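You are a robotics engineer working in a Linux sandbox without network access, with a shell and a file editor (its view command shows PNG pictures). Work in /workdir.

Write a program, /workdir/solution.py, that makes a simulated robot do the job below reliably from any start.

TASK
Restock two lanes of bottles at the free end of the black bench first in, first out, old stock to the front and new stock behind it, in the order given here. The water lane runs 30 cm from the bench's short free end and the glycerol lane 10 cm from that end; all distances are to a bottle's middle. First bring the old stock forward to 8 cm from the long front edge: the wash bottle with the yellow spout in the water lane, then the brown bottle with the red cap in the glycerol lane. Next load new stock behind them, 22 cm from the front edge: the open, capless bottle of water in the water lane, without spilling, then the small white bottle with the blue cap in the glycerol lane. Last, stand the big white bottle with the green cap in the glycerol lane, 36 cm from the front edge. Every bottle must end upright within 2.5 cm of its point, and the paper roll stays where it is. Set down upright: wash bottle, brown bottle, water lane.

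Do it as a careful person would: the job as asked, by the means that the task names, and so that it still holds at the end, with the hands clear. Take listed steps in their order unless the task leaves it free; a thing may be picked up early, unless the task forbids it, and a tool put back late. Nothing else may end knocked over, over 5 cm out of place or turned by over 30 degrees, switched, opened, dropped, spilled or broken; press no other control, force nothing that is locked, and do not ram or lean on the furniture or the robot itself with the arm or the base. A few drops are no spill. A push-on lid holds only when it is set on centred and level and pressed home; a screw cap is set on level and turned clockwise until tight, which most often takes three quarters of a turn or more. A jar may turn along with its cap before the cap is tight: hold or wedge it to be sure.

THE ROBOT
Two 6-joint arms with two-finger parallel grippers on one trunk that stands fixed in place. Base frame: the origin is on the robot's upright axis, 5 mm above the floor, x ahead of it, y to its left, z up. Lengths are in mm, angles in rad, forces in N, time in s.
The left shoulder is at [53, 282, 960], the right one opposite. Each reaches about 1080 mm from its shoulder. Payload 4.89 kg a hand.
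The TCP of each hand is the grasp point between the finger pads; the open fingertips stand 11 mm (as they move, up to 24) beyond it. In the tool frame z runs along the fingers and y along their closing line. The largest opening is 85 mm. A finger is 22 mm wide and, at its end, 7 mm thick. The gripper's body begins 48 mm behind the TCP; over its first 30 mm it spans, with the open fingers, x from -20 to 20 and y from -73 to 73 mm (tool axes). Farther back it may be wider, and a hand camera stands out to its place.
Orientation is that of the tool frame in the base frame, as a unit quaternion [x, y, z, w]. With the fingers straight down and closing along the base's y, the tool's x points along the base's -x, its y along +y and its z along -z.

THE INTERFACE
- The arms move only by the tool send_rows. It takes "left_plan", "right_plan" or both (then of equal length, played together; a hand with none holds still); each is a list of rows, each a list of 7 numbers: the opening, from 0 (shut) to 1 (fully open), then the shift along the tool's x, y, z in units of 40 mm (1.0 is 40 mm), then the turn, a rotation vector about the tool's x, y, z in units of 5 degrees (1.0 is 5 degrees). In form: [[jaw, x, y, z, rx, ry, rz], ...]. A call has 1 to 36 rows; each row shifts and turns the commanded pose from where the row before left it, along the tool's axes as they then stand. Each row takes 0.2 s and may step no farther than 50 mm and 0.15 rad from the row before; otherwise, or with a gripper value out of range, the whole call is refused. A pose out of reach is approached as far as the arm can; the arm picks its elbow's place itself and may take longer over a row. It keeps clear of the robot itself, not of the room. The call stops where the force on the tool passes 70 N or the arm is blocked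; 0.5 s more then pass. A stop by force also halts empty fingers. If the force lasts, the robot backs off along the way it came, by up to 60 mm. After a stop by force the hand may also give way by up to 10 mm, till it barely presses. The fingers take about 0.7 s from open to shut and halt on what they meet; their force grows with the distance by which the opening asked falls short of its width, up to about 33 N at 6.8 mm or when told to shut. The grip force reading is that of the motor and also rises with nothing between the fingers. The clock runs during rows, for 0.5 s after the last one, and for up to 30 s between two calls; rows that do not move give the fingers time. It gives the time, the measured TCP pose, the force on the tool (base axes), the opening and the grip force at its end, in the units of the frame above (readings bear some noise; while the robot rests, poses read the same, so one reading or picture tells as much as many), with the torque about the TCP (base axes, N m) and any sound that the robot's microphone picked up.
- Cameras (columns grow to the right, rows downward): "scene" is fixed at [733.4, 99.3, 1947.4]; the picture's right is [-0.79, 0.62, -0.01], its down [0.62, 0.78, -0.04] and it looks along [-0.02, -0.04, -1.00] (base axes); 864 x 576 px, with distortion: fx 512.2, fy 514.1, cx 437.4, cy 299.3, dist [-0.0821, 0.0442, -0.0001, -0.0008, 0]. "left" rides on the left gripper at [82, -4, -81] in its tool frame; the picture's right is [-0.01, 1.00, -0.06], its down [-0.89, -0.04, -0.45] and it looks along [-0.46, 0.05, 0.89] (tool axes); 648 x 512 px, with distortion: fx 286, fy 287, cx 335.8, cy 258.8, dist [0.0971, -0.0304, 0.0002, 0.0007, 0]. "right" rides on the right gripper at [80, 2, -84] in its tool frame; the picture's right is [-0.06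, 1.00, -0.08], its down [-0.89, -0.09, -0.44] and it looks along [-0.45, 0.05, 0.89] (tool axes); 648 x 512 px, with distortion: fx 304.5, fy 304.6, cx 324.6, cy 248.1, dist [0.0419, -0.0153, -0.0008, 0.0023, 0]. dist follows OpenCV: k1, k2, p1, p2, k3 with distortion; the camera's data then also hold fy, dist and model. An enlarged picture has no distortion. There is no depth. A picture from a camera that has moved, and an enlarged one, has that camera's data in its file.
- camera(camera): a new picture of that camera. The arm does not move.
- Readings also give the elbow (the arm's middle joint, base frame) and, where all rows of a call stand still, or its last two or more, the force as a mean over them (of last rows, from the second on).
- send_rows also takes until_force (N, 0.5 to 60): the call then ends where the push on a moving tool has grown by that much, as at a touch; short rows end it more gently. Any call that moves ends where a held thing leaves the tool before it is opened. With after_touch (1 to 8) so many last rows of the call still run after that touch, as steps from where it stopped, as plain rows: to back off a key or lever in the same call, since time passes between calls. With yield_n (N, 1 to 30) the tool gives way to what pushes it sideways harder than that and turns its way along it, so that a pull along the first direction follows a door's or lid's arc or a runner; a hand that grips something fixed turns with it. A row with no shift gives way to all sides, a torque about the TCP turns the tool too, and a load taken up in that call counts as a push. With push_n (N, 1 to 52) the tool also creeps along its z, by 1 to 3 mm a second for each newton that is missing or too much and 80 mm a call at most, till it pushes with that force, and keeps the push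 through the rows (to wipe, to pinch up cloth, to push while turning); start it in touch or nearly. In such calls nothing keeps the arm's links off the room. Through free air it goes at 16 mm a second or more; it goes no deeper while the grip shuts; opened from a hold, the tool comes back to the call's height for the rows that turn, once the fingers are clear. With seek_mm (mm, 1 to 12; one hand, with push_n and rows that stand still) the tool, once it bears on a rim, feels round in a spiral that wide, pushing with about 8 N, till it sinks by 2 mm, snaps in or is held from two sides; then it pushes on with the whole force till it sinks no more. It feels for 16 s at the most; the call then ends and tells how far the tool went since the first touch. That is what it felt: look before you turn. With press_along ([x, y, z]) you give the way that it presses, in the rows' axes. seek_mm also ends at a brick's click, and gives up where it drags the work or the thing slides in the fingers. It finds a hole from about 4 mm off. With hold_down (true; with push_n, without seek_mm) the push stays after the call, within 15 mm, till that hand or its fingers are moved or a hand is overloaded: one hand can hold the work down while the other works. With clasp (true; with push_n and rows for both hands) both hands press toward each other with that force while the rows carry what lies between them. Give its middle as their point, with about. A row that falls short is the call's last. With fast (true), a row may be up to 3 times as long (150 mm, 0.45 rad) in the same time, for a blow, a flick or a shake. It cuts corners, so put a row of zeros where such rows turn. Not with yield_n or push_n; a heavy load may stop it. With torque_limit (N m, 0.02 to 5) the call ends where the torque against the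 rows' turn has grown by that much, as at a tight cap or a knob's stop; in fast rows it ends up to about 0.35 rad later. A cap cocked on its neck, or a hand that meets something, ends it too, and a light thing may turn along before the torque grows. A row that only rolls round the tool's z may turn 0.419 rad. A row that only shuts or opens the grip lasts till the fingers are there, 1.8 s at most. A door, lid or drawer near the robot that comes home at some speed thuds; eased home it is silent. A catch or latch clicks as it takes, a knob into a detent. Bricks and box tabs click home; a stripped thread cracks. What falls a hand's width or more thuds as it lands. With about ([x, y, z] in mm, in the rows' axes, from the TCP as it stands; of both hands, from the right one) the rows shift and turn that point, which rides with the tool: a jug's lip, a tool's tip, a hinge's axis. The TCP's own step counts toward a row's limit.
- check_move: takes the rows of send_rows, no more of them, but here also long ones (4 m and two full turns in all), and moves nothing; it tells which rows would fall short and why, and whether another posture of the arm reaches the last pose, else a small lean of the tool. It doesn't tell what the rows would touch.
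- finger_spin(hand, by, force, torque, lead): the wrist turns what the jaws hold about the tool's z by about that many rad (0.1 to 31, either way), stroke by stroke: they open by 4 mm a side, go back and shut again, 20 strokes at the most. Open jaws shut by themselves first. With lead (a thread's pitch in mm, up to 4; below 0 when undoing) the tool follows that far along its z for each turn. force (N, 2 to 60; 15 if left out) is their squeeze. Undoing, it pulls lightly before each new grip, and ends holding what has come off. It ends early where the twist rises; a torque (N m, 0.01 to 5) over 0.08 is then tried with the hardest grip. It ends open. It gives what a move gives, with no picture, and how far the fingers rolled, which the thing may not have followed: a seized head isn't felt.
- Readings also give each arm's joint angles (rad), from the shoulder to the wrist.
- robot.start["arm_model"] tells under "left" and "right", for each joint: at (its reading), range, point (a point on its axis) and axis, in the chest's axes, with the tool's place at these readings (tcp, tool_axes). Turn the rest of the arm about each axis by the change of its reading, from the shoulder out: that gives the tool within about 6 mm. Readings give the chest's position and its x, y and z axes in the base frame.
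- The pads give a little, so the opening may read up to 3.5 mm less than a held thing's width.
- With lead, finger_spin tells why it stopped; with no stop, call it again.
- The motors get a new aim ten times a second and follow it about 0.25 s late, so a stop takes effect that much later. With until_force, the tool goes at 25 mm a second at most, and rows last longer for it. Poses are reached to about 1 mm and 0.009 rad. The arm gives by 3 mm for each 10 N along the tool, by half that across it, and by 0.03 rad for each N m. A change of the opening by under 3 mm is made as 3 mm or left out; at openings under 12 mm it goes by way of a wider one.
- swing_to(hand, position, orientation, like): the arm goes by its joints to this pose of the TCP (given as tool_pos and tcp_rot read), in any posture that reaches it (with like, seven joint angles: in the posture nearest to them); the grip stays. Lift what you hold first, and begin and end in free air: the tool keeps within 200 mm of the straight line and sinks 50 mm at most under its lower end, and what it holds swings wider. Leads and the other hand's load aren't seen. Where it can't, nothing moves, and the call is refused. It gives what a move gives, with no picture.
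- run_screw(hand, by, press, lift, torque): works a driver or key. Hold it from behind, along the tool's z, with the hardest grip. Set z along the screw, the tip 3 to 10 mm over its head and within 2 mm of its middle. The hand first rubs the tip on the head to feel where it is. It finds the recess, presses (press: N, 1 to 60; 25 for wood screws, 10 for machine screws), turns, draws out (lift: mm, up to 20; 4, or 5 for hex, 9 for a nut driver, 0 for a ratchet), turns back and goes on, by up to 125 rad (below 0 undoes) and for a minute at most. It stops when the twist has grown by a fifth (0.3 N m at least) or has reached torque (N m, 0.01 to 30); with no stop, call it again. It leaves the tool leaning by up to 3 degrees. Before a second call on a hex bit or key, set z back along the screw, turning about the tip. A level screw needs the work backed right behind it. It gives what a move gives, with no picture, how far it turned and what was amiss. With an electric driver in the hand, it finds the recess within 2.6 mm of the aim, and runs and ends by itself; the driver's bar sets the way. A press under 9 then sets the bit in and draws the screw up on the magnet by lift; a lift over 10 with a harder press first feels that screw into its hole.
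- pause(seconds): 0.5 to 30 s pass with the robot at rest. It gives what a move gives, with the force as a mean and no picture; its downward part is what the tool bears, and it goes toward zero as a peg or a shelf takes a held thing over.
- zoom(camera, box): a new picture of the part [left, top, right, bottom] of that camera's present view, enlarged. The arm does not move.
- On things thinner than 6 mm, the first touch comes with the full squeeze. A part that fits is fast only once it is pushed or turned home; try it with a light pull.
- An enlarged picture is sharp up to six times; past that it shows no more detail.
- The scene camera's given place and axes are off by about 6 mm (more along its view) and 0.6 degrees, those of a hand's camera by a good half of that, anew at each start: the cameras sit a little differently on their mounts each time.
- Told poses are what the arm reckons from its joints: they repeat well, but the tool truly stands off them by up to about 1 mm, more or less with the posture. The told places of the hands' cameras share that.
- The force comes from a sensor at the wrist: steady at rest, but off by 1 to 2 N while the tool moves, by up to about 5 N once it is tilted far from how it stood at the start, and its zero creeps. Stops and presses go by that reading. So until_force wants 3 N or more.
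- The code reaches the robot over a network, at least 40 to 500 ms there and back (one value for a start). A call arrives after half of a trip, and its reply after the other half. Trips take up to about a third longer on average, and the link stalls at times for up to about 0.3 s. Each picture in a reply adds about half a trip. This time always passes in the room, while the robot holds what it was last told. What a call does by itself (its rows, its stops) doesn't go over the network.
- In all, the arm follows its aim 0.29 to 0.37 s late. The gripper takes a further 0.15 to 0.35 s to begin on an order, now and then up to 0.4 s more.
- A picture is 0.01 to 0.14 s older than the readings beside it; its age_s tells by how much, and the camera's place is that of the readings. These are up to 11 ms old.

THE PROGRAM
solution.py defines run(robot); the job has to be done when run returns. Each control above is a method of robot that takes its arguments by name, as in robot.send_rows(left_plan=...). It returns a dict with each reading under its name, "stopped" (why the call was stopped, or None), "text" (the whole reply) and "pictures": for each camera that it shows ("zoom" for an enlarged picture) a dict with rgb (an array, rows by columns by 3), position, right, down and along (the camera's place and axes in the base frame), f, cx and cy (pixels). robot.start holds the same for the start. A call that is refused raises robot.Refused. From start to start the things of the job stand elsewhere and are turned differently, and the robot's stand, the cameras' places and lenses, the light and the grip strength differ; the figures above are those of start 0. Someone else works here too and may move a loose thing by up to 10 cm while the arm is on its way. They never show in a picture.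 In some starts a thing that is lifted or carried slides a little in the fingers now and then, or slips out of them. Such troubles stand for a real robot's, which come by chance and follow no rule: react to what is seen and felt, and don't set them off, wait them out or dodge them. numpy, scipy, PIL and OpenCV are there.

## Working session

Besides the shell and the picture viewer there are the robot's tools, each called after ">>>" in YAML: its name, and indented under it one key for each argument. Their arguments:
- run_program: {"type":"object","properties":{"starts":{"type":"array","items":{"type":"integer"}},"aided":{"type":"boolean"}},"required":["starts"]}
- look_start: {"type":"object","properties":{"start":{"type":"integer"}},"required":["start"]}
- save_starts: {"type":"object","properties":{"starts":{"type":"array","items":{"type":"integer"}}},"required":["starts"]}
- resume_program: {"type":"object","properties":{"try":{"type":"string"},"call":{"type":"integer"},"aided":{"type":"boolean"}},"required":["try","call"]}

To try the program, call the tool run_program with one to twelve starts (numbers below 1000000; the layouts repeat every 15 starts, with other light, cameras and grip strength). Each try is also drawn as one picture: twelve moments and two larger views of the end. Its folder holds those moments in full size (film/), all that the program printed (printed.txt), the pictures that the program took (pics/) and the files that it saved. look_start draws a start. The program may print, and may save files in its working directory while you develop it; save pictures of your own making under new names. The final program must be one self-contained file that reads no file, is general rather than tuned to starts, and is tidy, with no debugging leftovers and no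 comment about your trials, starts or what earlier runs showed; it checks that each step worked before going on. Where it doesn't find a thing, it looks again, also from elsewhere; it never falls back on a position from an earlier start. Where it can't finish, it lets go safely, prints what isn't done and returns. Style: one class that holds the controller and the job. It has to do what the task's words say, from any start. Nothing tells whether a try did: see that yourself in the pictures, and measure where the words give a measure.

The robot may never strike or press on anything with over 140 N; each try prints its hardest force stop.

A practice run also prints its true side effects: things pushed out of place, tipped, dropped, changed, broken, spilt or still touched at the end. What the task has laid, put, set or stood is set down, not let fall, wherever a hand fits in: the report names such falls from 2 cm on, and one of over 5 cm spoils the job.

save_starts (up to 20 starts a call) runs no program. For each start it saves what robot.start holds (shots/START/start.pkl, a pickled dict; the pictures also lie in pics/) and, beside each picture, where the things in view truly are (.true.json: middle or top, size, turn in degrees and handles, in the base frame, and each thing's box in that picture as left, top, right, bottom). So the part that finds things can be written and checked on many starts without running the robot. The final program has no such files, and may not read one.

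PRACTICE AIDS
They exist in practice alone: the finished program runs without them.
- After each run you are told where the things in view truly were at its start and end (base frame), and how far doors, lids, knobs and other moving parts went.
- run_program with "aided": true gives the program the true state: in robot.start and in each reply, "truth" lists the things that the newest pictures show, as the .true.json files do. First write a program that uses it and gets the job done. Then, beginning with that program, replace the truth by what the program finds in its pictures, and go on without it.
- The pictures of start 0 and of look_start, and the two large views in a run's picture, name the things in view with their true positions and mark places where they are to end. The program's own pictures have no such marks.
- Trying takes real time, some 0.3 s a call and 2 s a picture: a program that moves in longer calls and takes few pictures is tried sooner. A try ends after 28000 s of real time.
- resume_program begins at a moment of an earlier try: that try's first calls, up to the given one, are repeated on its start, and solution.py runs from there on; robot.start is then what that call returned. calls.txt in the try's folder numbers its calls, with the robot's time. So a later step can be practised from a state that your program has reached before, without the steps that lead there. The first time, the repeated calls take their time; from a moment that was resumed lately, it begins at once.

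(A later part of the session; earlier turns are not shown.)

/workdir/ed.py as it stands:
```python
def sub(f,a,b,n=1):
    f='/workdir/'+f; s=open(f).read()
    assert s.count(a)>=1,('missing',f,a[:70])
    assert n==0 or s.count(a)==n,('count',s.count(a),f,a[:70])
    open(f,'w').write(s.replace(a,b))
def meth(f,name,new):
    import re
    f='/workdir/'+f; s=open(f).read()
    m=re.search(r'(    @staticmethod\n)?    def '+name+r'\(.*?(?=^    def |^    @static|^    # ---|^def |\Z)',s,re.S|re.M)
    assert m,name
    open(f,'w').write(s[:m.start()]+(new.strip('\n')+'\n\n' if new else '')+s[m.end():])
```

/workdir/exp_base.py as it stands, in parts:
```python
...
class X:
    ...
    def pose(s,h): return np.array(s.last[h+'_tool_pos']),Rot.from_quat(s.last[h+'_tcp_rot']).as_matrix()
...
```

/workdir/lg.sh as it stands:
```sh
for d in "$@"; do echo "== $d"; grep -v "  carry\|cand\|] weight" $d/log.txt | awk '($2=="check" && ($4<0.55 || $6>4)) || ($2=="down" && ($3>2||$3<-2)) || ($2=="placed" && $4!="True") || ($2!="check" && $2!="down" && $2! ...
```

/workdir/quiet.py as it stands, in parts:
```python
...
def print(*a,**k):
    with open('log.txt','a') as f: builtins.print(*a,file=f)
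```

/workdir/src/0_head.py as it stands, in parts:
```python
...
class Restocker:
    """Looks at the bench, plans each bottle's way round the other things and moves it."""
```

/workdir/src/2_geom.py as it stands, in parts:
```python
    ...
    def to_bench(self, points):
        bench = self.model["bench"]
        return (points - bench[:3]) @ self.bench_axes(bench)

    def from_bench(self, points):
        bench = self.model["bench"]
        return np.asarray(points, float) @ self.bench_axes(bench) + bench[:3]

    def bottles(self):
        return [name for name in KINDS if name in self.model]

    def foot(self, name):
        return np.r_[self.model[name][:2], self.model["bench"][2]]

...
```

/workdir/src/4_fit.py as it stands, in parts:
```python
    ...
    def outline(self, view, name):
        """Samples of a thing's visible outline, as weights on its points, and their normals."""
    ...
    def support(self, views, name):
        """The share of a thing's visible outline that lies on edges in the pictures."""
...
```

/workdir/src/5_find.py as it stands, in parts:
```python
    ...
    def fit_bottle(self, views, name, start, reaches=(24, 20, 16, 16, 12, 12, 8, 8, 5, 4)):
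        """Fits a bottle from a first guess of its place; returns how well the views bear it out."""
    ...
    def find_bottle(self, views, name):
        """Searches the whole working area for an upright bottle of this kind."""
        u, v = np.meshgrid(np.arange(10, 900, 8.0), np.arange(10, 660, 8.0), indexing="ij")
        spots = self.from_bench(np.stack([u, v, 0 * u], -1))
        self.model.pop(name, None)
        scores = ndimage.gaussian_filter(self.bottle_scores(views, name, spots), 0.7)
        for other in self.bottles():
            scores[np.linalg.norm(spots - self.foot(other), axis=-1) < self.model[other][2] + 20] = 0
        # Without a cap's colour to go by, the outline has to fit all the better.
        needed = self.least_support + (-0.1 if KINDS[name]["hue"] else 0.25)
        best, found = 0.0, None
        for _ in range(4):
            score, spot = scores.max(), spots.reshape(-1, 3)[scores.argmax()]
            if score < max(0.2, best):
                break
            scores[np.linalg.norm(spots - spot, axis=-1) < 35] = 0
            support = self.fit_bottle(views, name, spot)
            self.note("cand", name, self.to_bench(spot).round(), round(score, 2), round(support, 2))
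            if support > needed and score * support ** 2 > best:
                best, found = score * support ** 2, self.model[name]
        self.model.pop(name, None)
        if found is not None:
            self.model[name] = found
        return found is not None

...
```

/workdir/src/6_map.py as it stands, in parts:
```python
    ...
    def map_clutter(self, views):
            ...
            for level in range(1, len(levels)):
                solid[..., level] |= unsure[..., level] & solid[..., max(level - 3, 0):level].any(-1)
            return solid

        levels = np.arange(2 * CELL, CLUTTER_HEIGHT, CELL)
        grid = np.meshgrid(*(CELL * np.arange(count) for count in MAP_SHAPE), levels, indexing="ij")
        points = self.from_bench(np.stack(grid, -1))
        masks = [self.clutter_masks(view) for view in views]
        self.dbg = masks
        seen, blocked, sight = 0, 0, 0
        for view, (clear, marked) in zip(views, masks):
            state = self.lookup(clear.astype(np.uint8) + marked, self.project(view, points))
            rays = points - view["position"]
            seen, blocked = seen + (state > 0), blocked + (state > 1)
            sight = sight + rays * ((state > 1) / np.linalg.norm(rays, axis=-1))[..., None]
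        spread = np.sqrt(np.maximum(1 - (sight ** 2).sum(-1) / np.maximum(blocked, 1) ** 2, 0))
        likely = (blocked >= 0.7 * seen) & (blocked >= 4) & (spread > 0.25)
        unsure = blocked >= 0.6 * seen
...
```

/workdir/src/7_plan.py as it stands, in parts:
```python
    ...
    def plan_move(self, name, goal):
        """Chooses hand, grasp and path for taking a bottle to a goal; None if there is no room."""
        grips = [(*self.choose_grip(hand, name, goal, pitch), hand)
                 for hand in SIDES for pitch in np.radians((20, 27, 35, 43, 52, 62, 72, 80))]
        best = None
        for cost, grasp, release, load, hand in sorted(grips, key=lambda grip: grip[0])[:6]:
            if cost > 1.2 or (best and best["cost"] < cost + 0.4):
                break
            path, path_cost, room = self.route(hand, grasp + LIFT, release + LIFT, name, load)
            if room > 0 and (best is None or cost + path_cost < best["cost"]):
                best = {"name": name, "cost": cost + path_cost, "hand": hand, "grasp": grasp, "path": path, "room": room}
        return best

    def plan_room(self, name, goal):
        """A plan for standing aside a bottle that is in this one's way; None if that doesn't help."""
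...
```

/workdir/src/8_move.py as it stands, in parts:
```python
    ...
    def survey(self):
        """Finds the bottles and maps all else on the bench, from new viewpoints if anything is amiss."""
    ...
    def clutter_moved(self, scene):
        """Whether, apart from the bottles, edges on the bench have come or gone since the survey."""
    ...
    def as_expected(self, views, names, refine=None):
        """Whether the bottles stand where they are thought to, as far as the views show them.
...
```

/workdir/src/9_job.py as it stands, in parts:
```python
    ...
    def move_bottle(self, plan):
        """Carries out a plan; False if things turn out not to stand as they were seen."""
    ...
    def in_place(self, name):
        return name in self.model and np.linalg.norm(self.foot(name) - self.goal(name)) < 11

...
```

```bash
cd /workdir && cat src/9*.py; cat ed.py
```

```text
    # ------------------------------------------------------------------ handling a bottle

    def holds(self, hand, name):
        return abs(self.reading[hand + "_finger_gap"] - 2 * self.sizes[name][2]) < 6

    def lift(self, hand, name, pose, empty):
        """Lifts the gripped bottle to the pose; returns its weight, or None if it doesn't hang freely."""
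        # A heavy bottle bends the arm down, which a second go makes up for.
        for _ in range(2):
            if self.pose[hand][2] < pose[2] - 2 and not (self.follow(hand, pose, 5) and self.holds(hand, name)):
                return None
        weight = self.borne(hand) - empty
        self.note("weight", round(weight, 1), self.reading[hand + "_finger_gap"], self.reading[hand + "_torque"])
        if -1 < weight < 1.5 and self.holds(hand, name):
            # It is either very light, or has slid down onto the bench and weighs more higher up.
            self.follow(hand, pose + LIFT / 4, 3)
            self.note("reweigh", round(weight, 1), round(self.borne(hand) - empty, 1))
            if self.borne(hand) - empty > weight + 1.2:
                return None
        return weight if weight > -1 and self.holds(hand, name) else None

    def carry(self, hand, name, path, least_load):
        """Carries the bottle along the path for as long as it hangs freely and meets nothing."""
        length = np.linalg.norm(np.diff(path * POSE_SCALE, axis=0), axis=1).sum()
        for stretch in np.array_split(path, int(length / 50) + 1):
            if not (self.follow(hand, stretch, 7, until_force=4) and self.borne(hand) > least_load
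                    and self.holds(hand, name)):
                self.note("ABORT", self.reading[hand + "_finger_gap"], self.reading[hand + "_wrist_force"], least_load)
                break
            self.note("  carry", self.reading[hand + "_finger_gap"], self.reading[hand + "_wrist_force"], self.reading[hand + "_torque"], (self.pose[hand] - stretch[-1]).round(2))
        # Halted above other things, it goes back to where the bottle can be set down.
        reached = np.linalg.norm((path - self.pose[hand]) * POSE_SCALE, axis=1).argmin()
        low = np.flatnonzero(path[:reached + 1, 2] < path[0, 2] + 35)[-1]
        if low < reached and self.holds(hand, name):
            self.follow(hand, path[low:reached][::-1], 7)

    def shift_bottle(self, hand, name, path):
        """Grips the bottle between the fingers, carries it, lowers it till the bench bears it and lets go."""
        empty = self.borne(hand)
        self.set_jaw(hand, 0.0)
        taken, gripped = self.pose[hand], self.holds(hand, name)
        offset = self.tool_axes(taken) @ (self.foot(name) - taken[:3]) * [1, 0, 1]
        try:
            weight = self.lift(hand, name, path[0], empty) if gripped else None
            if weight is not None:
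                self.carry(hand, name, path, empty + min(0.5 * weight, weight - 2))
            else: self.note("NO LIFT", gripped, self.reading[hand + "_finger_gap"], self.reading[hand + "_wrist_force"], empty)
        finally:
            if self.holds(hand, name) and self.borne(hand) > empty - 2:
                self.follow(hand, np.r_[self.pose[hand][:2], taken[2] - 7, self.pose[hand][3:]], 3, until_force=5)
                self.note("down", round(self.pose[hand][2] - taken[2], 1))
            self.model[name][:2] = (self.pose[hand][:3] + offset @ self.tool_axes(self.pose[hand]))[:2]
            if name == "wash":
                self.spout += self.pose[hand][3] - taken[3]
            self.set_jaw(hand, 1.0)

    def move_bottle(self, plan):
        """Carries out a plan; False if things turn out not to stand as they were seen."""
        name, hand, grasp, path = plan["name"], plan["hand"], plan["grasp"], plan["path"]
        self.note("PLAN", name, hand, grasp.round(2), round(plan["cost"], 2), round(plan["room"]), np.ptp(plan["path"][:, 2]).round())
        planned = self.foot(name)
        if not self.travel(hand, self.backed_off(grasp)):
            return False
        views = self.look("scene", OTHER[hand], hand)
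        if not self.as_expected(views, self.bottles(), name) or self.clutter_moved(views[0]):
            return False
        correction = np.r_[self.foot(name) - planned, 0, 0, 0]
        if not (self.follow(hand, self.backed_off(grasp + correction, np.array([[0.7], [0]])), 14)
                and self.as_expected(self.look(hand), [name])):
            self.withdraw(hand, name)
            return False
        self.shift_bottle(hand, name, path + np.linspace(correction, 0, len(path)))
        self.withdraw(hand, name)
        views = self.look(hand)
        self.rest()
        views += self.look("scene", *SIDES)
        ok = (self.fit_bottle(views, name, self.foot(name)) > self.least_support
              and self.as_expected(views, self.bottles()) and not self.clutter_moved(views[1]))
        self.note("placed", name, ok, self.to_bench(self.foot(name)).round(1))
        return ok

    # ------------------------------------------------------------------ the job

    def goal(self, name):
        """Where a bottle's foot belongs.  With its spout, the wash bottle's middle is off its axis."""
        offset = 6 * np.array([np.cos(self.spout), np.sin(self.spout), 0]) if name == "wash" else 0
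        return self.from_bench([*PLACES[name], 0]) - offset

    def in_place(self, name):
        return name in self.model and np.linalg.norm(self.foot(name) - self.goal(name)) < 11

    def locate_bench(self):
        """Raises the hands and finds the bench's corner roughly, with a second look if it is unclear."""
        views = [self.make_view(camera, picture) for camera, picture in self.robot.start["pictures"].items()]
        for hand, pose in self.pose.items():
            self.follow(hand, np.r_[pose[:2], REST[hand][2], pose[3:]], 30)
        if self.find_bench(views) < 0.16:
            for hand in SIDES:
                self.follow(hand, REST[hand], 30)
            if self.find_bench(views + self.look("scene", *SIDES)) < 0.1:
                raise RuntimeError("the bench can't be seen")
        self.set_clutter(np.full(MAP_SHAPE, CLUTTER_HEIGHT))

    def take_steps(self):
        """Always works on the first bottle in the order that isn't seen to stand in its place."""
        goes, blocked = dict.fromkeys(PLACES, 0), 0
        while not all(map(self.in_place, PLACES)):
            name = next(name for name in PLACES if not self.in_place(name))
            if goes[name] == 8 or blocked == 3:
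                trouble = "moved to its place" if name in self.model else "found standing upright"
                raise RuntimeError(f"the {KINDS[name]['label']} can't be {trouble}")
            # In poor light outlines are faint, so each further go asks a little less of them.
            self.least_support = max(LEAST_SUPPORT - 0.06 * goes[name], 0.27)
            goes[name] += 1
            goal = self.goal(name)
            plan = name in self.model and (self.plan_move(name, goal) or self.plan_room(name, goal))
            blocked = 0 if plan else blocked + 1
            if not plan: self.note("NO PLAN", name)
            if not (plan and self.move_bottle(plan)):
                self.survey()

    def restock(self):
        try:
            self.locate_bench()
            self.survey()
            self.take_steps()
        except (RuntimeError, self.robot.Refused) as trouble:
            undone = [KINDS[name]["label"] for name in PLACES if not self.in_place(name)]
            print(f"Stopped: {trouble}. Not in place: {', '.join(undone) or 'none'}.")
            if self.field is not None:
                with suppress(RuntimeError, self.robot.Refused):
                    self.rest()
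        else:
            print("All five bottles stand in their places.")


def run(robot):
    Restocker(robot).restock()
def sub(f,a,b,n=1):
    f='/workdir/'+f; s=open(f).read()
    assert s.count(a)>=1,('missing',f,a[:70])
    assert n==0 or s.count(a)==n,('count',s.count(a),f,a[:70])
    open(f,'w').write(s.replace(a,b))
def meth(f,name,new):
    import re
    f='/workdir/'+f; s=open(f).read()
    m=re.search(r'(    @staticmethod\n)?    def '+name+r'\(.*?(?=^    def |^    @static|^    # ---|^def |\Z)',s,re.S|re.M)
    assert m,name
    open(f,'w').write(s[:m.start()]+(new.strip('\n')+'\n\n' if new else '')+s[m.end():])
```

```bash
cd /workdir && cp -r src src_dbg_backup && cp dbg.py dbg_old.py && cat > /tmp/e.py <<'EOF'
import sys; sys.path.insert(0,'/workdir')
from ed import *
import re
sub('src/5_find.py','''            self.note("cand", name, self.to_bench(spot).round(), round(score, 2), round(support, 2))\n''','')
sub('src/6_map.py','''        self.dbg = masks\n''','')
sub('src/7_plan.py',''', "room": room}''','}')
for f in ['src/8_move.py','src/9_job.py']:
    s=open('/workdir/'+f).read().split('\n')
    s=[l for l in s if 'self.note(' not in l]
    open('/workdir/'+f,'w').write('\n'.join(s))
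sub('src/9_job.py','''        ok = (self.fit_bottle(views, name, self.foot(name)) > self.least_support
              and self.as_expected(views, self.bottles()) and not self.clutter_moved(views[1]))
        return ok
''','''        return (self.fit_bottle(views, name, self.foot(name)) > self.least_support
                and self.as_expected(views, self.bottles()) and not self.clutter_moved(views[1]))
''')
meth('src/9_job.py','take_steps','''
    def take_steps(self):
        """Always works on the first bottle in the order that isn't seen to stand in its place."""
        goes, doubts, blocked = dict.fromkeys(PLACES, 0), dict.fromkeys(PLACES, 0), 0
        while not all(map(self.in_place, PLACES)):
            name = next(name for name in PLACES if not self.in_place(name))
            if goes[name] == 10 or blocked == 3:
                trouble = "moved to its place" if name in self.model else "found standing upright"
                raise RuntimeError(f"the {KINDS[name]['label']} can't be {trouble}")
            # In poor light outlines are faint, so each go that ends in doubt asks a little less of them.
            self.least_support = max(LEAST_SUPPORT - 0.05 * doubts[name], 0.27)
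            goes[name] += 1
            goal = self.goal(name)
            plan = name in self.model and (self.plan_move(name, goal) or self.plan_room(name, goal))
            blocked = 0 if plan else blocked + 1
            if not (plan and self.move_bottle(plan)):
                doubts[name] += 1
                self.survey()
''')
EOF
python3 /tmp/e.py && grep -n "note\|dbg" src/*.py; cat > dbg.py <<'EOF'


def _note(self, *a):
    with open('log.txt', 'a') as f: print(f"[{self.reading['clock']:.0f}]", *a, file=f)
Restocker.note = _note
np.set_printoptions(suppress=True, precision=2, linewidth=200, legacy='1.25')
def _wrap(name):
    def deco(fn):
        old = getattr(Restocker, name)
        setattr(Restocker, name, lambda self, *a, **k: fn(self, lambda: old(self, *a, **k), *a, **k))
    return deco
@_wrap('look')
def _(self, go, *c):
    import copy
    self.trace = getattr(self, 'trace', []) + [(c, copy.deepcopy((self.model, self.sizes, self.pose, self.spout)), self.heights)]
    return go()
@_wrap('restock')
def _(self, go):
    import pickle, resource
    try: go()
    finally:
        pickle.dump(self.trace, open('trace.pkl', 'wb'))
        print('goals', *[self.from_bench([*p, 0])[:2].round().astype(int) for n, p in PLACES.items()], resource.getrusage(0).ru_maxrss // 1024, 'MB', 'surveys', self.nsurv, 'grips', self.ngrip)
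Restocker.nsurv = Restocker.ngrip = 0
@_wrap('follow')
def _(self, go, hand, path, step, **k):
    ok = go()
    if step == 3 and k: self.note('down', round(self.pose[hand][2] - np.atleast_2d(path)[-1][2] - 7, 1))
    elif not ok: self.note('STOP', hand, str(self.reading['stopped'])[:70], (self.pose[hand] - np.atleast_2d(path)[-1]).round(2), self.reading[hand + '_wrist_force'], self.reading[hand + '_finger_gap'])
    return ok
@_wrap('travel')
def _(self, go, hand, pose):
    ok = go()
    if not ok: self.note('NO TRAVEL', hand, pose)
    return ok
@_wrap('route')
def _(self, go, hand, start, end, name=None, load=None):
    r = go()
    if load is None and r[2] < 8: self.note('tight travel', hand, round(r[2]))
    self.rooms = {**getattr(self, 'rooms', {}), r[0].tobytes()[:4000]: r[2]} if load is not None else getattr(self, 'rooms', {})
    return r
@_wrap('find_bottles')
def _(self, go, views):
    go(); self.nsurv += 1
    self.note("survey", round(self.support(views, "bench"), 2), *[f"{n} {self.to_bench(self.foot(n))[:2].round()} {self.support(views, n):.2f}" for n in self.bottles()])
@_wrap('fit_bottle')
def _(self, go, views, name, start, *a):
    old = self.support(views, name) if a else 0
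    r = go()
    if a: self.note('   check', name, round(old, 2), round(r, 2), round(np.linalg.norm(self.model[name][:2] - start[:2]), 1), [len(self.outline(v, name)[0]) for v in views])
    else: self.note('cand' if len(views) > 5 else 'refit', name, self.to_bench(self.foot(name)).round(), round(r, 2), round(np.linalg.norm(self.model[name][:2] - start[:2]), 1))
    return r
@_wrap('clutter_moved')
def _(self, go, scene):
    r = go()
    if r: self.note('CLUTTER MOVED')
    return r
@_wrap('as_expected')
def _(self, go, *a):
    r = go()
    if not r: self.note('NOT AS EXPECTED')
    return r
@_wrap('lift')
def _(self, go, hand, name, pose, empty):
    r = go(); self.ngrip += 1
    self.note('weight' if r is not None else 'NO LIFT', r and round(r, 1), self.reading[hand + '_finger_gap'], self.reading[hand + '_wrist_force'], empty)
    return r
@_wrap('borne')
def _(self, go, hand):
    r = go()
    self.note('  carry', self.reading[hand + "_finger_gap"], self.reading[hand + "_wrist_force"], self.reading[hand + "_torque"], self.pose[hand])
    return r
@_wrap('carry')
def _(self, go, hand, name, path, least):
    go()
    if np.linalg.norm((self.pose[hand] - path[-1])[:2]) > 8: self.note('ABORT', self.reading[hand + "_finger_gap"], self.reading[hand + "_wrist_force"], round(least, 1))
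@_wrap('plan_room')
def _(self, go, name, goal):
    r = go(); self.note('ROOM', name, r and r['name']); return r
@_wrap('move_bottle')
def _(self, go, plan):
    self.note("PLAN", plan['name'], plan['hand'], plan['grasp'].round(2), round(plan["cost"], 2), round(self.rooms.get(plan['path'].tobytes()[:4000], -1)), np.ptp(plan["path"][:, 2]).round())
    r = go()
    self.note("placed", plan['name'], r, self.to_bench(self.foot(plan['name'])).round(1))
    return r
EOF
sed -i 's/\$2!="placed" && \$2!="PLAN"/$2!="placed" \&\& $2!="PLAN" \&\& $2!="refit"/' lg.sh; sh build.sh; python3 -m pyflakes solution.py 2>&1 | head; awk 'length>118' src/*.py
```

```text
python3.13: No module named pyflakes
                pose = poses.pop(np.linalg.norm((poses - self.pose[hand]) * [1, 1, 1, 200, 200, 300], axis=1).argmin())
```

>>> run_program:
  starts: [78,84,83,88,75,76]

```text
start 78: the program ran to its end; ended at 458 s after 247 calls; force stops 0; side effects: none; picture: runs/014_start78/film.png
truly, at the start (base frame, mm): wash bottle middle [989.0, -7.0, 984.0], turned -151.0 degrees; wash worktop top [1105.0, 151.0, 875.0], turned -136.0 degrees; glycerol bottle middle [713.0, -344.0, 970.0], turned 175.0 degrees; water bottle middle [856.0, 34.0, 965.0], turned 17.0 degrees; glycerol bottle middle [792.0, -218.0, 950.0], turned 141.0 degrees; glycerol bottle middle [918.0, -150.0, 995.0], turned -17.0 degrees; specimen jar middle [779.0, 196.0, 942.0], turned -46.0 degrees
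truly, at the end (base frame, mm): wash bottle middle [622.0, 60.0, 984.0], turned -142.0 degrees; wash worktop top [1105.0, 151.0, 875.0], turned -136.0 degrees; glycerol bottle middle [470.0, -85.0, 970.0], turned 174.0 degrees; water bottle middle [712.0, -48.0, 965.0], turned 16.0 degrees; glycerol bottle middle [567.0, -187.0, 950.0], turned 154.0 degrees; glycerol bottle middle [664.0, -287.0, 995.0], turned -18.0 degrees
All five bottles stand in their places.
goals [616  53] [471 -85] [713 -48] [ 568 -186] [ 665 -288] 425 MB surveys 1 grips 5

start 84: the program ran to its end; ended at 595 s after 277 calls; force stops 0; side effects: none; picture: runs/014_start84/film.png
truly, at the start (base frame, mm): wash bottle middle [1049.0, -33.0, 987.0], turned -124.0 degrees; wash worktop top [1086.0, 209.0, 881.0], turned -132.0 degrees; glycerol bottle middle [814.0, -448.0, 976.0], turned -118.0 degrees; water bottle middle [815.0, 65.0, 971.0], turned -69.0 degrees; glycerol bottle middle [854.0, -290.0, 956.0], turned 65.0 degrees; glycerol bottle middle [991.0, -203.0, 1001.0], turned 143.0 degrees
truly, at the end (base frame, mm): wash bottle middle [603.0, 82.0, 987.0], turned -102.0 degrees; wash worktop top [1086.0, 209.0, 881.0], turned -132.0 degrees; glycerol bottle middle [466.0, -76.0, 976.0], turned -80.0 degrees; water bottle middle [708.0, -22.0, 971.0], turned -70.0 degrees; glycerol bottle middle [574.0, -171.0, 956.0], turned 89.0 degrees; glycerol bottle middle [680.0, -261.0, 1001.0], turned 135.0 degrees
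All five bottles stand in their places.
goals [604  73] [471 -76] [709 -20] [ 575 -169] [ 680 -263] 418 MB surveys 1 grips 6

start 83: the program ran to its end; ended at 403 s after 241 calls; force stops 0; side effects: none; picture: runs/014_start83/film.png
truly, at the start (base frame, mm): wash bottle middle [820.0, 232.0, 990.0], turned -142.0 degrees; glycerol bottle middle [668.0, -215.0, 981.0], turned 16.0 degrees; water bottle middle [707.0, 257.0, 976.0], turned -48.0 degrees; glycerol bottle middle [738.0, -37.0, 961.0], turned -82.0 degrees; glycerol bottle middle [841.0, 66.0, 1006.0], turned 155.0 degrees
truly, at the end (base frame, mm): wash bottle middle [572.0, 139.0, 990.0], turned -166.0 degrees; glycerol bottle middle [440.0, -18.0, 981.0], turned 13.0 degrees; water bottle middle [675.0, 52.0, 976.0], turned -45.0 degrees; glycerol bottle middle [550.0, -103.0, 961.0], turned -72.0 degrees; glycerol bottle middle [662.0, -192.0, 1006.0], turned 148.0 degrees
All five bottles stand in their places.
goals [564 139] [441 -18] [674  53] [ 551 -105] [ 661 -191] 431 MB surveys 1 grips 5

start 88: the program ran to its end; ended at 419 s after 241 calls; force stops 0; side effects: none; picture: runs/014_start88/film.png
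truly, at the start (base frame, mm): wash bottle middle [963.0, 132.0, 985.0], turned -154.0 degrees; glycerol bottle middle [675.0, -214.0, 980.0], turned 35.0 degrees; water bottle middle [794.0, 192.0, 975.0], turned -55.0 degrees; glycerol bottle middle [741.0, -114.0, 960.0], turned -161.0 degrees; glycerol bottle middle [892.0, -43.0, 1005.0], turned 133.0 degrees; specimen jar middle [806.0, -399.0, 935.0], turned -131.0 degrees
truly, at the end (base frame, mm): wash bottle middle [591.0, 102.0, 985.0], turned -171.0 degrees; wash worktop top [1075.0, 197.0, 885.0], turned -137.0 degrees; glycerol bottle middle [438.0, -33.0, 980.0], turned 35.0 degrees; water bottle middle [680.0, 1.0, 975.0], turned -56.0 degrees; glycerol bottle middle [531.0, -135.0, 960.0], turned -166.0 degrees; glycerol bottle middle [627.0, -241.0, 1005.0], turned 139.0 degrees
All five bottles stand in their places.
goals [583 103] [437 -34] [679   0] [ 533 -136] [ 628 -238] 424 MB surveys 1 grips 5

start 75: the program ran to its end; ended at 445 s after 269 calls; force stops 0; side effects: none; picture: runs/014_start75/film.png
truly, at the start (base frame, mm): wash bottle middle [937.0, 242.0, 978.0], turned -150.0 degrees; wash worktop top [1071.0, 370.0, 875.0], turned -128.0 degrees; glycerol bottle middle [681.0, -185.0, 970.0], turned 31.0 degrees; water bottle middle [752.0, 327.0, 965.0], turned 99.0 degrees; glycerol bottle middle [794.0, 9.0, 950.0], turned -99.0 degrees; glycerol bottle middle [917.0, 100.0, 995.0], turned 57.0 degrees
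truly, at the end (base frame, mm): wash bottle middle [606.0, 210.0, 978.0], turned -145.0 degrees; wash worktop top [1071.0, 370.0, 875.0], turned -128.0 degrees; glycerol bottle middle [473.0, 43.0, 970.0], turned 35.0 degrees; water bottle middle [707.0, 118.0, 965.0], turned 101.0 degrees; glycerol bottle middle [585.0, -40.0, 950.0], turned -89.0 degrees; glycerol bottle middle [693.0, -128.0, 995.0], turned 49.0 degrees
All five bottles stand in their places.
goals [599 203] [475  45] [709 116] [585 -41] [ 695 -128] 428 MB surveys 1 grips 6

start 76: the program ran to its end; ended at 424 s after 251 calls; force stops 0; side effects: none; picture: runs/014_start76/film.png
truly, at the start (base frame, mm): wash bottle middle [805.0, -637.0, 984.0], turned 163.0 degrees; wash worktop top [1010.0, -574.0, 886.0], turned -176.0 degrees; glycerol bottle middle [370.0, -778.0, 981.0], turned -43.0 degrees; water bottle middle [735.0, -490.0, 976.0], turned -159.0 degrees; glycerol bottle middle [508.0, -730.0, 961.0], turned -152.0 degrees; glycerol bottle middle [719.0, -762.0, 1006.0], turned -6.0 degrees
truly, at the end (base frame, mm): wash bottle middle [579.0, -330.0, 984.0], turned -178.0 degrees; wash worktop top [1010.0, -574.0, 886.0], turned -176.0 degrees; glycerol bottle middle [369.0, -346.0, 981.0], turned -21.0 degrees; water bottle middle [580.0, -474.0, 976.0], turned -159.0 degrees; glycerol bottle middle [380.0, -487.0, 961.0], turned -148.0 degrees; glycerol bottle middle [387.0, -625.0, 1006.0], turned 17.0 degrees
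All five bottles stand in their places.
goals [ 570 -334] [ 371 -347] [ 579 -474] [ 380 -487] [ 389 -626] 432 MB surveys 1 grips 5
```

```bash
cd /workdir && sh lg.sh runs/014_*
```

```text
== runs/014_start75
[102] survey 0.9 wash [526. 316.] 0.93 brown [ 46. 384.] 0.90 small [268. 354.] 0.98 big [416. 394.] 0.98 water [493. 124.] 0.92
[202] STOP left stopped in row 8 (left hand): the force on the tool changed by as much [ 20.73 -22.93  -0.05  -0.01   0.    -0.  ] [-1.3, 3.5, -15.4] 35.4
[202] ABORT 35.4 [-1.3, 3.5, -15.4] 7.8
[205] down 2.1
== runs/014_start76
[109] survey 0.91 wash [501. 392.] 0.94 brown [ 72. 511.] 0.94 small [213. 471.] 0.98 big [422. 516.] 0.98 water [454. 246.] 0.92
== runs/014_start78
[115] survey 0.85 wash [515. 378.] 0.91 brown [ 98. 434.] 0.86 small [241. 398.] 0.97 big [379. 436.] 0.98 water [461. 260.] 0.87
== runs/014_start83
[102] survey 0.88 wash [518. 220.] 0.89 brown [ 85. 380.] 0.95 small [269. 325.] 0.98 big [413. 343.] 0.97 water [481. 119.] 0.86
== runs/014_start84
[130] survey 0.94 wash [505. 484.] 0.94 brown [ 52. 585.] 0.83 small [197. 509.] 0.98 big [354. 553.] 0.96 water [435. 243.] 0.91
[530] STOP right stopped in row 6 (right hand): the force on the tool changed by as muc [34.03  8.26  1.82 -0.06 -0.01 -0.01] [-2.3, -2.1, 0.1] 36.9
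[530] ABORT 36.9 [-2.3, -2.1, 0.1] 6.8
== runs/014_start88
[106] survey 0.93 wash [581. 315.] 0.91 brown [151. 375.] 0.90 small [267. 347.] 0.98 big [426. 399.] 0.98 water [514. 161.] 0.89
```

View /workdir/runs/014_start75/film.png

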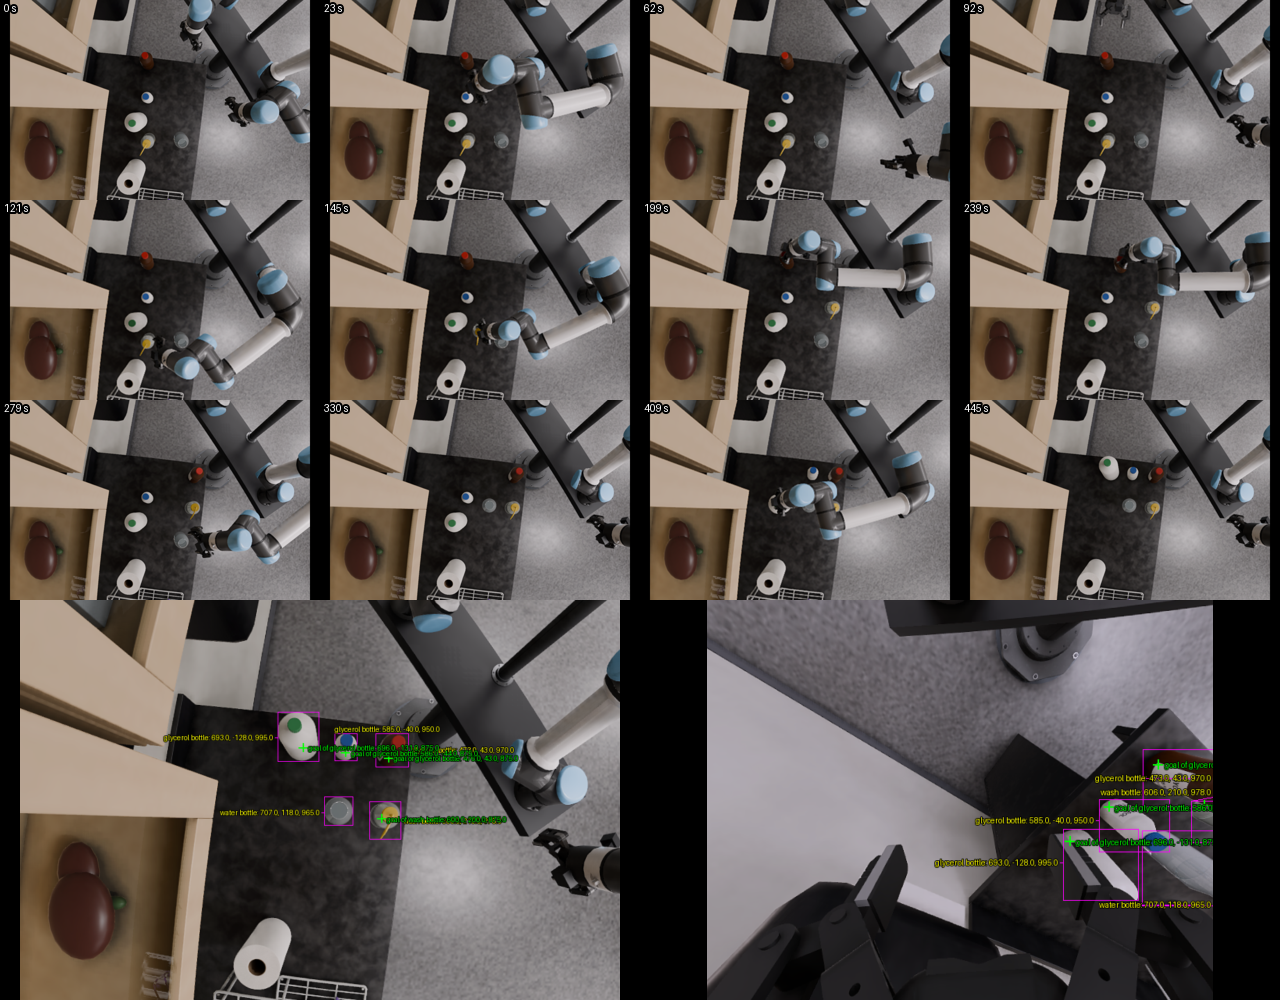

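```bash
cd /workdir && grep -B8 -A8 "STOP" runs/014_start75/log.txt | cut -c1-200; echo; grep -B5 -A8 "STOP" runs/014_start84/log.txt | cut -c1-200; grep PLAN runs/014_*/log.txt | cut -c1-150; cat runs/014_start84/printed.txt; ls runs/014_start84
```

```text
[188]    check brown 0.85 0.82 0.5 [24, 0, 63]
[188]    check small 0.93 0.93 0.2 [70, 8, 55]
[188]    check big 0.88 0.88 0.2 [70, 0, 3]
[188]    check water 0.73 0.75 0.5 [53, 1, 0]
[193]    check brown 0.85 0.82 0.4 [64]
[195]   carry 85.3 [-1.6, 3.4, 0.3] [-0.4, -0.12, -0.07] [ 679.4  -181.3  1067.     -0.77    1.08    0.  ]
[200]   carry 35.4 [-1.4, 2.8, -15.9] [-0.32, -0.13, -0.06] [ 679.2  -181.7  1081.2    -0.77    1.08    0.  ]
[200] weight 16.2 35.4 [-1.4, 2.8, -15.9] -0.3
[202] STOP left stopped in row 8 (left hand): the force on the tool changed by as much [ 20.73 -22.93  -0.05  -0.01   0.    -0.  ] [-1.3, 3.5, -15.4] 35.4
[202] ABORT 35.4 [-1.3, 3.5, -15.4] 7.8
[203]   carry 35.4 [-1.2, 3.2, -15.6] [-0.38, -0.1, -0.09] [ 660.1  -161.1  1081.9    -0.78    1.09   -0.  ]
[205] down 2.1
[217] refit brown [ 52. 356.   0.] 0.87 0.8
[217]    check wash 0.83 0.82 0.3 [0, 70, 38, 11]
[217]    check brown 0.87 0.86 0.0 [63, 63, 13, 0]
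[217]    check small 0.93 0.93 0.0 [62, 70, 13, 8]
[217]    check big 0.86 0.86 0.2 [6, 70, 0, 0]

[509]   carry 35.1 [-0.6, 0.3, -11.6] [-0.02, -0.04, 0.0] [ 954.3  -217.   1138.7     0.07    0.91   -0.  ]
[513]   carry 35.1 [-1.0, 0.5, -12.2] [-0.05, -0.14, -0.01] [ 913.9  -228.9  1139.      0.      0.91   -0.01]
[518]   carry 35.1 [-0.9, 0.8, -12.4] [-0.09, -0.15, -0.03] [ 861.9  -237.5  1138.3    -0.09    0.91    0.01]
[523]   carry 35.1 [-0.4, 0.4, -11.9] [-0.04, -0.05, 0.0] [ 812.6  -240.3  1139.1    -0.1     0.91   -0.  ]
[528]   carry 35.1 [-1.0, 0.8, -12.6] [-0.07, -0.18, -0.03] [ 763.6  -246.5  1138.4     0.02    0.91    0.  ]
[530] STOP right stopped in row 6 (right hand): the force on the tool changed by as muc [34.03  8.26  1.82 -0.06 -0.01 -0.01] [-2.3, -2.1, 0.1] 36.9
[530] ABORT 36.9 [-2.3, -2.1, 0.1] 6.8
[532]   carry 35.6 [-1.6, -1.7, 2.0] [-0.15, -0.21, -0.03] [ 746.9  -250.1  1140.3     0.08    0.9    -0.01]
[544] refit big [156. 406.   0.] 0.91 2.3
[544]    check wash 0.91 0.9 0.3 [0, 70, 63, 14]
[544]    check brown 0.82 0.83 0.4 [0, 70, 15, 46]
[544]    check small 0.9 0.9 0.3 [0, 62, 11, 35]
[544]    check big 0.91 0.91 0.0 [50, 70, 15, 29]
[544]    check water 0.89 0.91 0.6 [11, 58, 16, 18]
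runs/014_start75/log.txt:[102] PLAN wash left [ 919.81  237.24 1038.72   -0.63    1.08    0.  ] 0.13 31 0.0
runs/014_start75/log.txt:[180] PLAN brown left [ 678.17 -181.62 1067.05   -0.77    1.08    0.  ] 0.04 63 0.0
runs/014_start75/log.txt:[217] PLAN brown left [ 659.36 -160.24 1067.05   -0.77    1.08    0.  ] 0.03 73 0.0
runs/014_start75/log.txt:[271] PLAN water left [ 748.3   327.92 1058.22   -0.13    1.08    0.  ] 0.06 46 0.0
runs/014_start75/log.txt:[329] PLAN small right [ 790.09    6.74 1027.83    0.46    1.08    0.  ] 0.05 36 0.0
runs/014_start75/log.txt:[380] PLAN big left [ 913.09  101.83 1117.6    -0.36    1.08    0.  ] 0.05 52 0.0
runs/014_start76/log.txt:[109] PLAN wash right [ 786.84 -630.   1041.     -0.63    1.08    0.  ] 0.14 32 0.0
runs/014_start76/log.txt:[186] PLAN brown right [ 367.75 -774.63 1078.26   -1.07    1.08    0.  ] 0.13 59 0.0
runs/014_start76/log.txt:[257] PLAN water right [ 730.61 -489.26 1068.76   -0.1     1.08    0.  ] 0.02 63 0.0
runs/014_start76/log.txt:[300] PLAN small right [ 507.81 -729.47 1037.35   -0.88    1.4     0.  ] 0.08 49 0.0
runs/014_start76/log.txt:[356] PLAN big right [ 711.97 -759.66 1126.9    -0.27    0.75    0.  ] 0.11 45 0.0
runs/014_start78/log.txt:[115] PLAN wash left [ 971.34   -7.5  1046.35   -0.86    0.75    0.  ] 0.95 7 27.0
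runs/014_start78/log.txt:[224] PLAN brown left [ 710.19 -337.65 1067.15   -0.86    0.91    0.  ] 0.06 51 0.0
runs/014_start78/log.txt:[292] PLAN water right [ 852.45   32.05 1059.64    0.52    1.08    0.  ] 0.02 60 0.0
runs/014_start78/log.txt:[344] PLAN small right [ 788.78 -217.88 1028.79    0.2     1.08    0.  ] 0.03 47 0.0
runs/014_start78/log.txt:[397] PLAN big right [ 912.77 -151.26 1118.16    0.31    0.91    0.  ] 0.05 48 0.0
runs/014_start83/log.txt:[102] PLAN wash left [ 805.95  223.36 1052.11    0.23    1.26    0.  ] 0.16 25 0.0
runs/014_start83/log.txt:[171] PLAN brown left [ 664.71 -211.95 1080.01   -0.81    1.08    0.  ] 0.03 107 0.0
runs/014_start83/log.txt:[230] PLAN water left [ 701.95  258.94 1071.47   -0.25    1.08    0.  ] 0.14 30 22.0
runs/014_start83/log.txt:[287] PLAN small left [ 736.7   -35.61 1039.71   -0.38    1.4     0.  ] 0.1 32 0.0
runs/014_start83/log.txt:[343] PLAN big right [ 836.83   64.12 1130.87    0.56    1.08    0.  ] 0.07 32 0.0
runs/014_start84/log.txt:[130] PLAN wash right [1031.66  -43.49 1044.43   -0.05    0.47    0.  ] 2.1 4 37.0
runs/014_start84/log.txt:[249] PLAN brown right [ 806.36 -442.18 1067.16   -0.6     0.35    0.  ] 0.19 38 0.0
runs/014_start84/log.txt:[344] PLAN water right [ 812.11   62.99 1065.46    0.57    1.08    0.  ] 0.02 61 0.0
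runs/014_start84/log.txt:[402] PLAN small right [ 851.25 -287.15 1034.84   -0.47    1.08    0.  ] 0.09 43 0.0
runs/014_start84/log.txt:[476] PLAN big right [ 985.92 -203.72 1123.78    0.23    0.91    0.  ] 0.06 45 0.0
runs/014_start84/log.txt:[544] PLAN big right [ 747.17 -252.81 1124.26    0.24    1.08    0.  ] 0.01 51 0.0
runs/014_start88/log.txt:[106] PLAN wash left [ 944.66  122.97 1044.56    0.1     1.08    0.  ] 0.23 16 0.0
runs/014_start88/log.txt:[188] PLAN brown left [ 672.33 -211.53 1078.35   -0.8     1.08    0.  ] 0.04 45 0.0
runs/014_start88/log.txt:[250] PLAN water right [ 791.02  187.61 1069.07    0.69    1.08    0.  ] 0.08 28 0.0
runs/014_start88/log.txt:[306] PLAN small right [ 737.1  -117.37 1039.15    0.63    1.08    0.  ] 0.06 36 0.0
runs/014_start88/log.txt:[357] PLAN big right [ 887.94  -44.29 1128.6     0.08    1.08    0.  ] 0.05 53 0.0
All five bottles stand in their places.
goals [604  73] [471 -76] [709 -20] [ 575 -169] [ 680 -263] 418 MB surveys 1 grips 6
calls.txt
film
film.png
log.txt
pics
printed.txt
solution.py
trace.pkl
```

>>> run_program:
  starts: [1007,1009,1010,1011,1012,1015]

```text
start 1007: the program ran to its end; ended at 421 s after 250 calls; force stops 0; side effects: none; picture: runs/015_start1007/film.png
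truly, at the start (base frame, mm): wash bottle middle [976.0, -8.0, 977.0], turned -147.0 degrees; glycerol bottle middle [773.0, -439.0, 974.0], turned 64.0 degrees; water bottle middle [826.0, 49.0, 969.0], turned 80.0 degrees; glycerol bottle middle [825.0, -282.0, 954.0], turned 1.0 degrees; glycerol bottle middle [1007.0, -169.0, 999.0], turned -148.0 degrees; empty jar middle [772.0, 233.0, 949.0], turned -9.0 degrees; specimen jar middle [936.0, 164.0, 944.0], turned 124.0 degrees
truly, at the end (base frame, mm): wash bottle middle [608.0, 88.0, 977.0], turned -133.0 degrees; wash worktop top [1095.0, 186.0, 879.0], turned -135.0 degrees; glycerol bottle middle [461.0, -59.0, 974.0], turned 103.0 degrees; water bottle middle [701.0, -21.0, 969.0], turned 81.0 degrees; glycerol bottle middle [559.0, -160.0, 954.0], turned 22.0 degrees; glycerol bottle middle [655.0, -259.0, 999.0], turned -148.0 degrees
All five bottles stand in their places.
goals [605  81] [462 -60] [703 -19] [ 560 -160] [ 659 -259] 421 MB surveys 1 grips 5

start 1009: the program ran to its end; ended at 542 s after 272 calls; force stops 0; side effects: none; picture: runs/015_start1009/film.png
truly, at the start (base frame, mm): wash bottle middle [971.0, -83.0, 992.0], turned -134.0 degrees; wash worktop top [1088.0, 120.0, 888.0], turned -137.0 degrees; glycerol bottle middle [698.0, -469.0, 983.0], turned 143.0 degrees; water bottle middle [804.0, -24.0, 978.0], turned 60.0 degrees; glycerol bottle middle [787.0, -308.0, 963.0], turned 99.0 degrees; glycerol bottle middle [937.0, -232.0, 1008.0], turned -45.0 degrees
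truly, at the end (base frame, mm): wash bottle middle [595.0, 39.0, 992.0], turned -114.0 degrees; wash worktop top [1088.0, 120.0, 888.0], turned -137.0 degrees; glycerol bottle middle [445.0, -104.0, 983.0], turned -173.0 degrees; water bottle middle [690.0, -73.0, 978.0], turned 66.0 degrees; glycerol bottle middle [541.0, -207.0, 963.0], turned 114.0 degrees; glycerol bottle middle [637.0, -312.0, 1008.0], turned -47.0 degrees
All five bottles stand in their places.
goals [594  30] [ 446 -105] [688 -73] [ 541 -208] [ 635 -311] 426 MB surveys 1 grips 6

start 1010: the program ran to its end; ended at 431 s after 252 calls; force stops 0; side effects: none; picture: runs/015_start1010/film.png
truly, at the start (base frame, mm): wash bottle middle [1027.0, 246.0, 992.0], turned -127.0 degrees; glycerol bottle middle [768.0, -147.0, 978.0], turned -122.0 degrees; water bottle middle [848.0, 281.0, 973.0], turned 149.0 degrees; glycerol bottle middle [850.0, -30.0, 958.0], turned 139.0 degrees; glycerol bottle middle [964.0, 75.0, 1003.0], turned 88.0 degrees
truly, at the end (base frame, mm): wash bottle middle [641.0, 150.0, 992.0], turned -146.0 degrees; wash worktop top [1114.0, 290.0, 883.0], turned -131.0 degrees; glycerol bottle middle [502.0, -2.0, 978.0], turned -123.0 degrees; water bottle middle [737.0, 54.0, 973.0], turned 152.0 degrees; glycerol bottle middle [607.0, -96.0, 958.0], turned 135.0 degrees; glycerol bottle middle [714.0, -188.0, 1003.0], turned 78.0 degrees
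All five bottles stand in their places.
goals [634 147] [503  -4] [740  56] [609 -96] [ 715 -187] 431 MB surveys 1 grips 5

start 1011: the program ran to its end; ended at 523 s after 271 calls; force stops 0; side effects: none; picture: runs/015_start1011/film.png
truly, at the start (base frame, mm): wash bottle middle [959.0, 114.0, 986.0], turned -137.0 degrees; wash worktop top [1082.0, 141.0, 876.0], turned -137.0 degrees; glycerol bottle middle [763.0, -265.0, 970.0], turned 57.0 degrees; water bottle middle [799.0, 203.0, 965.0], turned -96.0 degrees; glycerol bottle middle [808.0, -141.0, 950.0], turned -69.0 degrees; glycerol bottle middle [919.0, -79.0, 995.0], turned 133.0 degrees
truly, at the end (base frame, mm): wash bottle middle [595.0, 50.0, 986.0], turned -151.0 degrees; wash worktop top [1082.0, 141.0, 876.0], turned -137.0 degrees; glycerol bottle middle [443.0, -89.0, 970.0], turned 52.0 degrees; water bottle middle [685.0, -54.0, 965.0], turned -101.0 degrees; glycerol bottle middle [539.0, -192.0, 950.0], turned -64.0 degrees; glycerol bottle middle [634.0, -294.0, 995.0], turned 136.0 degrees
All five bottles stand in their places.
goals [589  48] [443 -89] [685 -54] [ 539 -191] [ 634 -293] 426 MB surveys 1 grips 6

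start 1012: the program ran to its end; ended at 411 s after 235 calls; force stops 0; side effects: none; picture: runs/015_start1012/film.png
truly, at the start (base frame, mm): wash bottle middle [939.0, -23.0, 973.0], turned -149.0 degrees; glycerol bottle middle [644.0, -378.0, 970.0], turned -115.0 degrees; water bottle middle [780.0, 120.0, 965.0], turned 78.0 degrees; glycerol bottle middle [748.0, -226.0, 950.0], turned 131.0 degrees; glycerol bottle middle [887.0, -159.0, 995.0], turned 131.0 degrees
truly, at the end (base frame, mm): wash bottle middle [653.0, 6.0, 973.0], turned -150.0 degrees; glycerol bottle middle [493.0, -128.0, 970.0], turned -101.0 degrees; water bottle middle [736.0, -104.0, 965.0], turned 79.0 degrees; glycerol bottle middle [584.0, -232.0, 950.0], turned 119.0 degrees; glycerol bottle middle [674.0, -341.0, 995.0], turned 124.0 degrees
All five bottles stand in their places.
goals [643   3] [ 491 -128] [ 734 -104] [ 582 -234] [ 673 -340] 434 MB surveys 1 grips 5

start 1015: the program ran to its end; ended at 486 s after 272 calls; force stops 0; side effects: none; picture: runs/015_start1015/film.png
truly, at the start (base frame, mm): wash bottle middle [1017.0, 195.0, 988.0], turned -133.0 degrees; wash worktop top [1121.0, 264.0, 888.0], turned -134.0 degrees; glycerol bottle middle [739.0, -245.0, 983.0], turned 125.0 degrees; water bottle middle [826.0, 296.0, 978.0], turned -55.0 degrees; glycerol bottle middle [852.0, -47.0, 963.0], turned -125.0 degrees; glycerol bottle middle [979.0, 44.0, 1008.0], turned 31.0 degrees
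truly, at the end (base frame, mm): wash bottle middle [639.0, 156.0, 988.0], turned -137.0 degrees; wash worktop top [1121.0, 264.0, 888.0], turned -134.0 degrees; glycerol bottle middle [492.0, 6.0, 983.0], turned 127.0 degrees; water bottle middle [732.0, 50.0, 978.0], turned -58.0 degrees; glycerol bottle middle [592.0, -93.0, 963.0], turned -123.0 degrees; glycerol bottle middle [691.0, -190.0, 1008.0], turned 25.0 degrees
All five bottles stand in their places.
goals [632 148] [492   5] [732  50] [592 -93] [ 692 -191] 421 MB surveys 1 grips 6
```

```bash
cd /workdir && sh lg.sh runs/015_*
```

```text
== runs/015_start1007
[99] survey 0.87 wash [490. 401.] 0.92 brown [ 56. 570.] 0.90 small [204. 493.] 0.98 big [412. 540.] 0.96 water [437. 258.] 0.91
== runs/015_start1009
[125] survey 0.91 wash [486. 420.] 0.91 brown [ 39. 519.] 0.89 small [213. 461.] 0.98 big [375. 506.] 0.98 water [417. 263.] 0.93
[348] down 2.5
[450] NO LIFT None 35.2 [2.6, -1.2, 0.7] 0.4
[453] down 14.8
== runs/015_start1010
[102] survey 0.93 wash [619. 312.] 0.90 brown [167. 374.] 0.86 small [309. 358.] 0.98 big [463. 375.] 0.97 water [542. 154.] 0.86
== runs/015_start1011
[119] survey 0.9 wash [603. 284.] 0.92 brown [214. 427.] 0.92 small [331. 367.] 0.98 big [455. 398.] 0.98 water [560. 110.] 0.88
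[154] NO LIFT None 40.4 [0.1, -2.1, 2.0] 0.6
[231] down 3.8
== runs/015_start1012
[111] survey 0.88 wash [493. 289.] 0.92 brown [ 52. 368.] 0.87 small [229. 321.] 0.96 big [379. 361.] 0.97 water [480.  79.] 0.84
== runs/015_start1015
[106] survey 0.89 wash [587. 323.] 0.93 brown [ 93. 431.] 0.91 small [314. 373.] 0.98 big [468. 401.] 0.98 water [540. 115.] 0.86
[243] down 7.4
[306] down 6.9
[410] STOP left stopped in row 8 (left hand): the force on the tool changed by as much [ 3.04  2.71  0.43  0.    0.   -0.  ] [-1.8, -2.2, -11.5] 35.2
[410] ABORT 35.2 [-1.8, -2.2, -11.5] 5.9
[414] down 3.1
```

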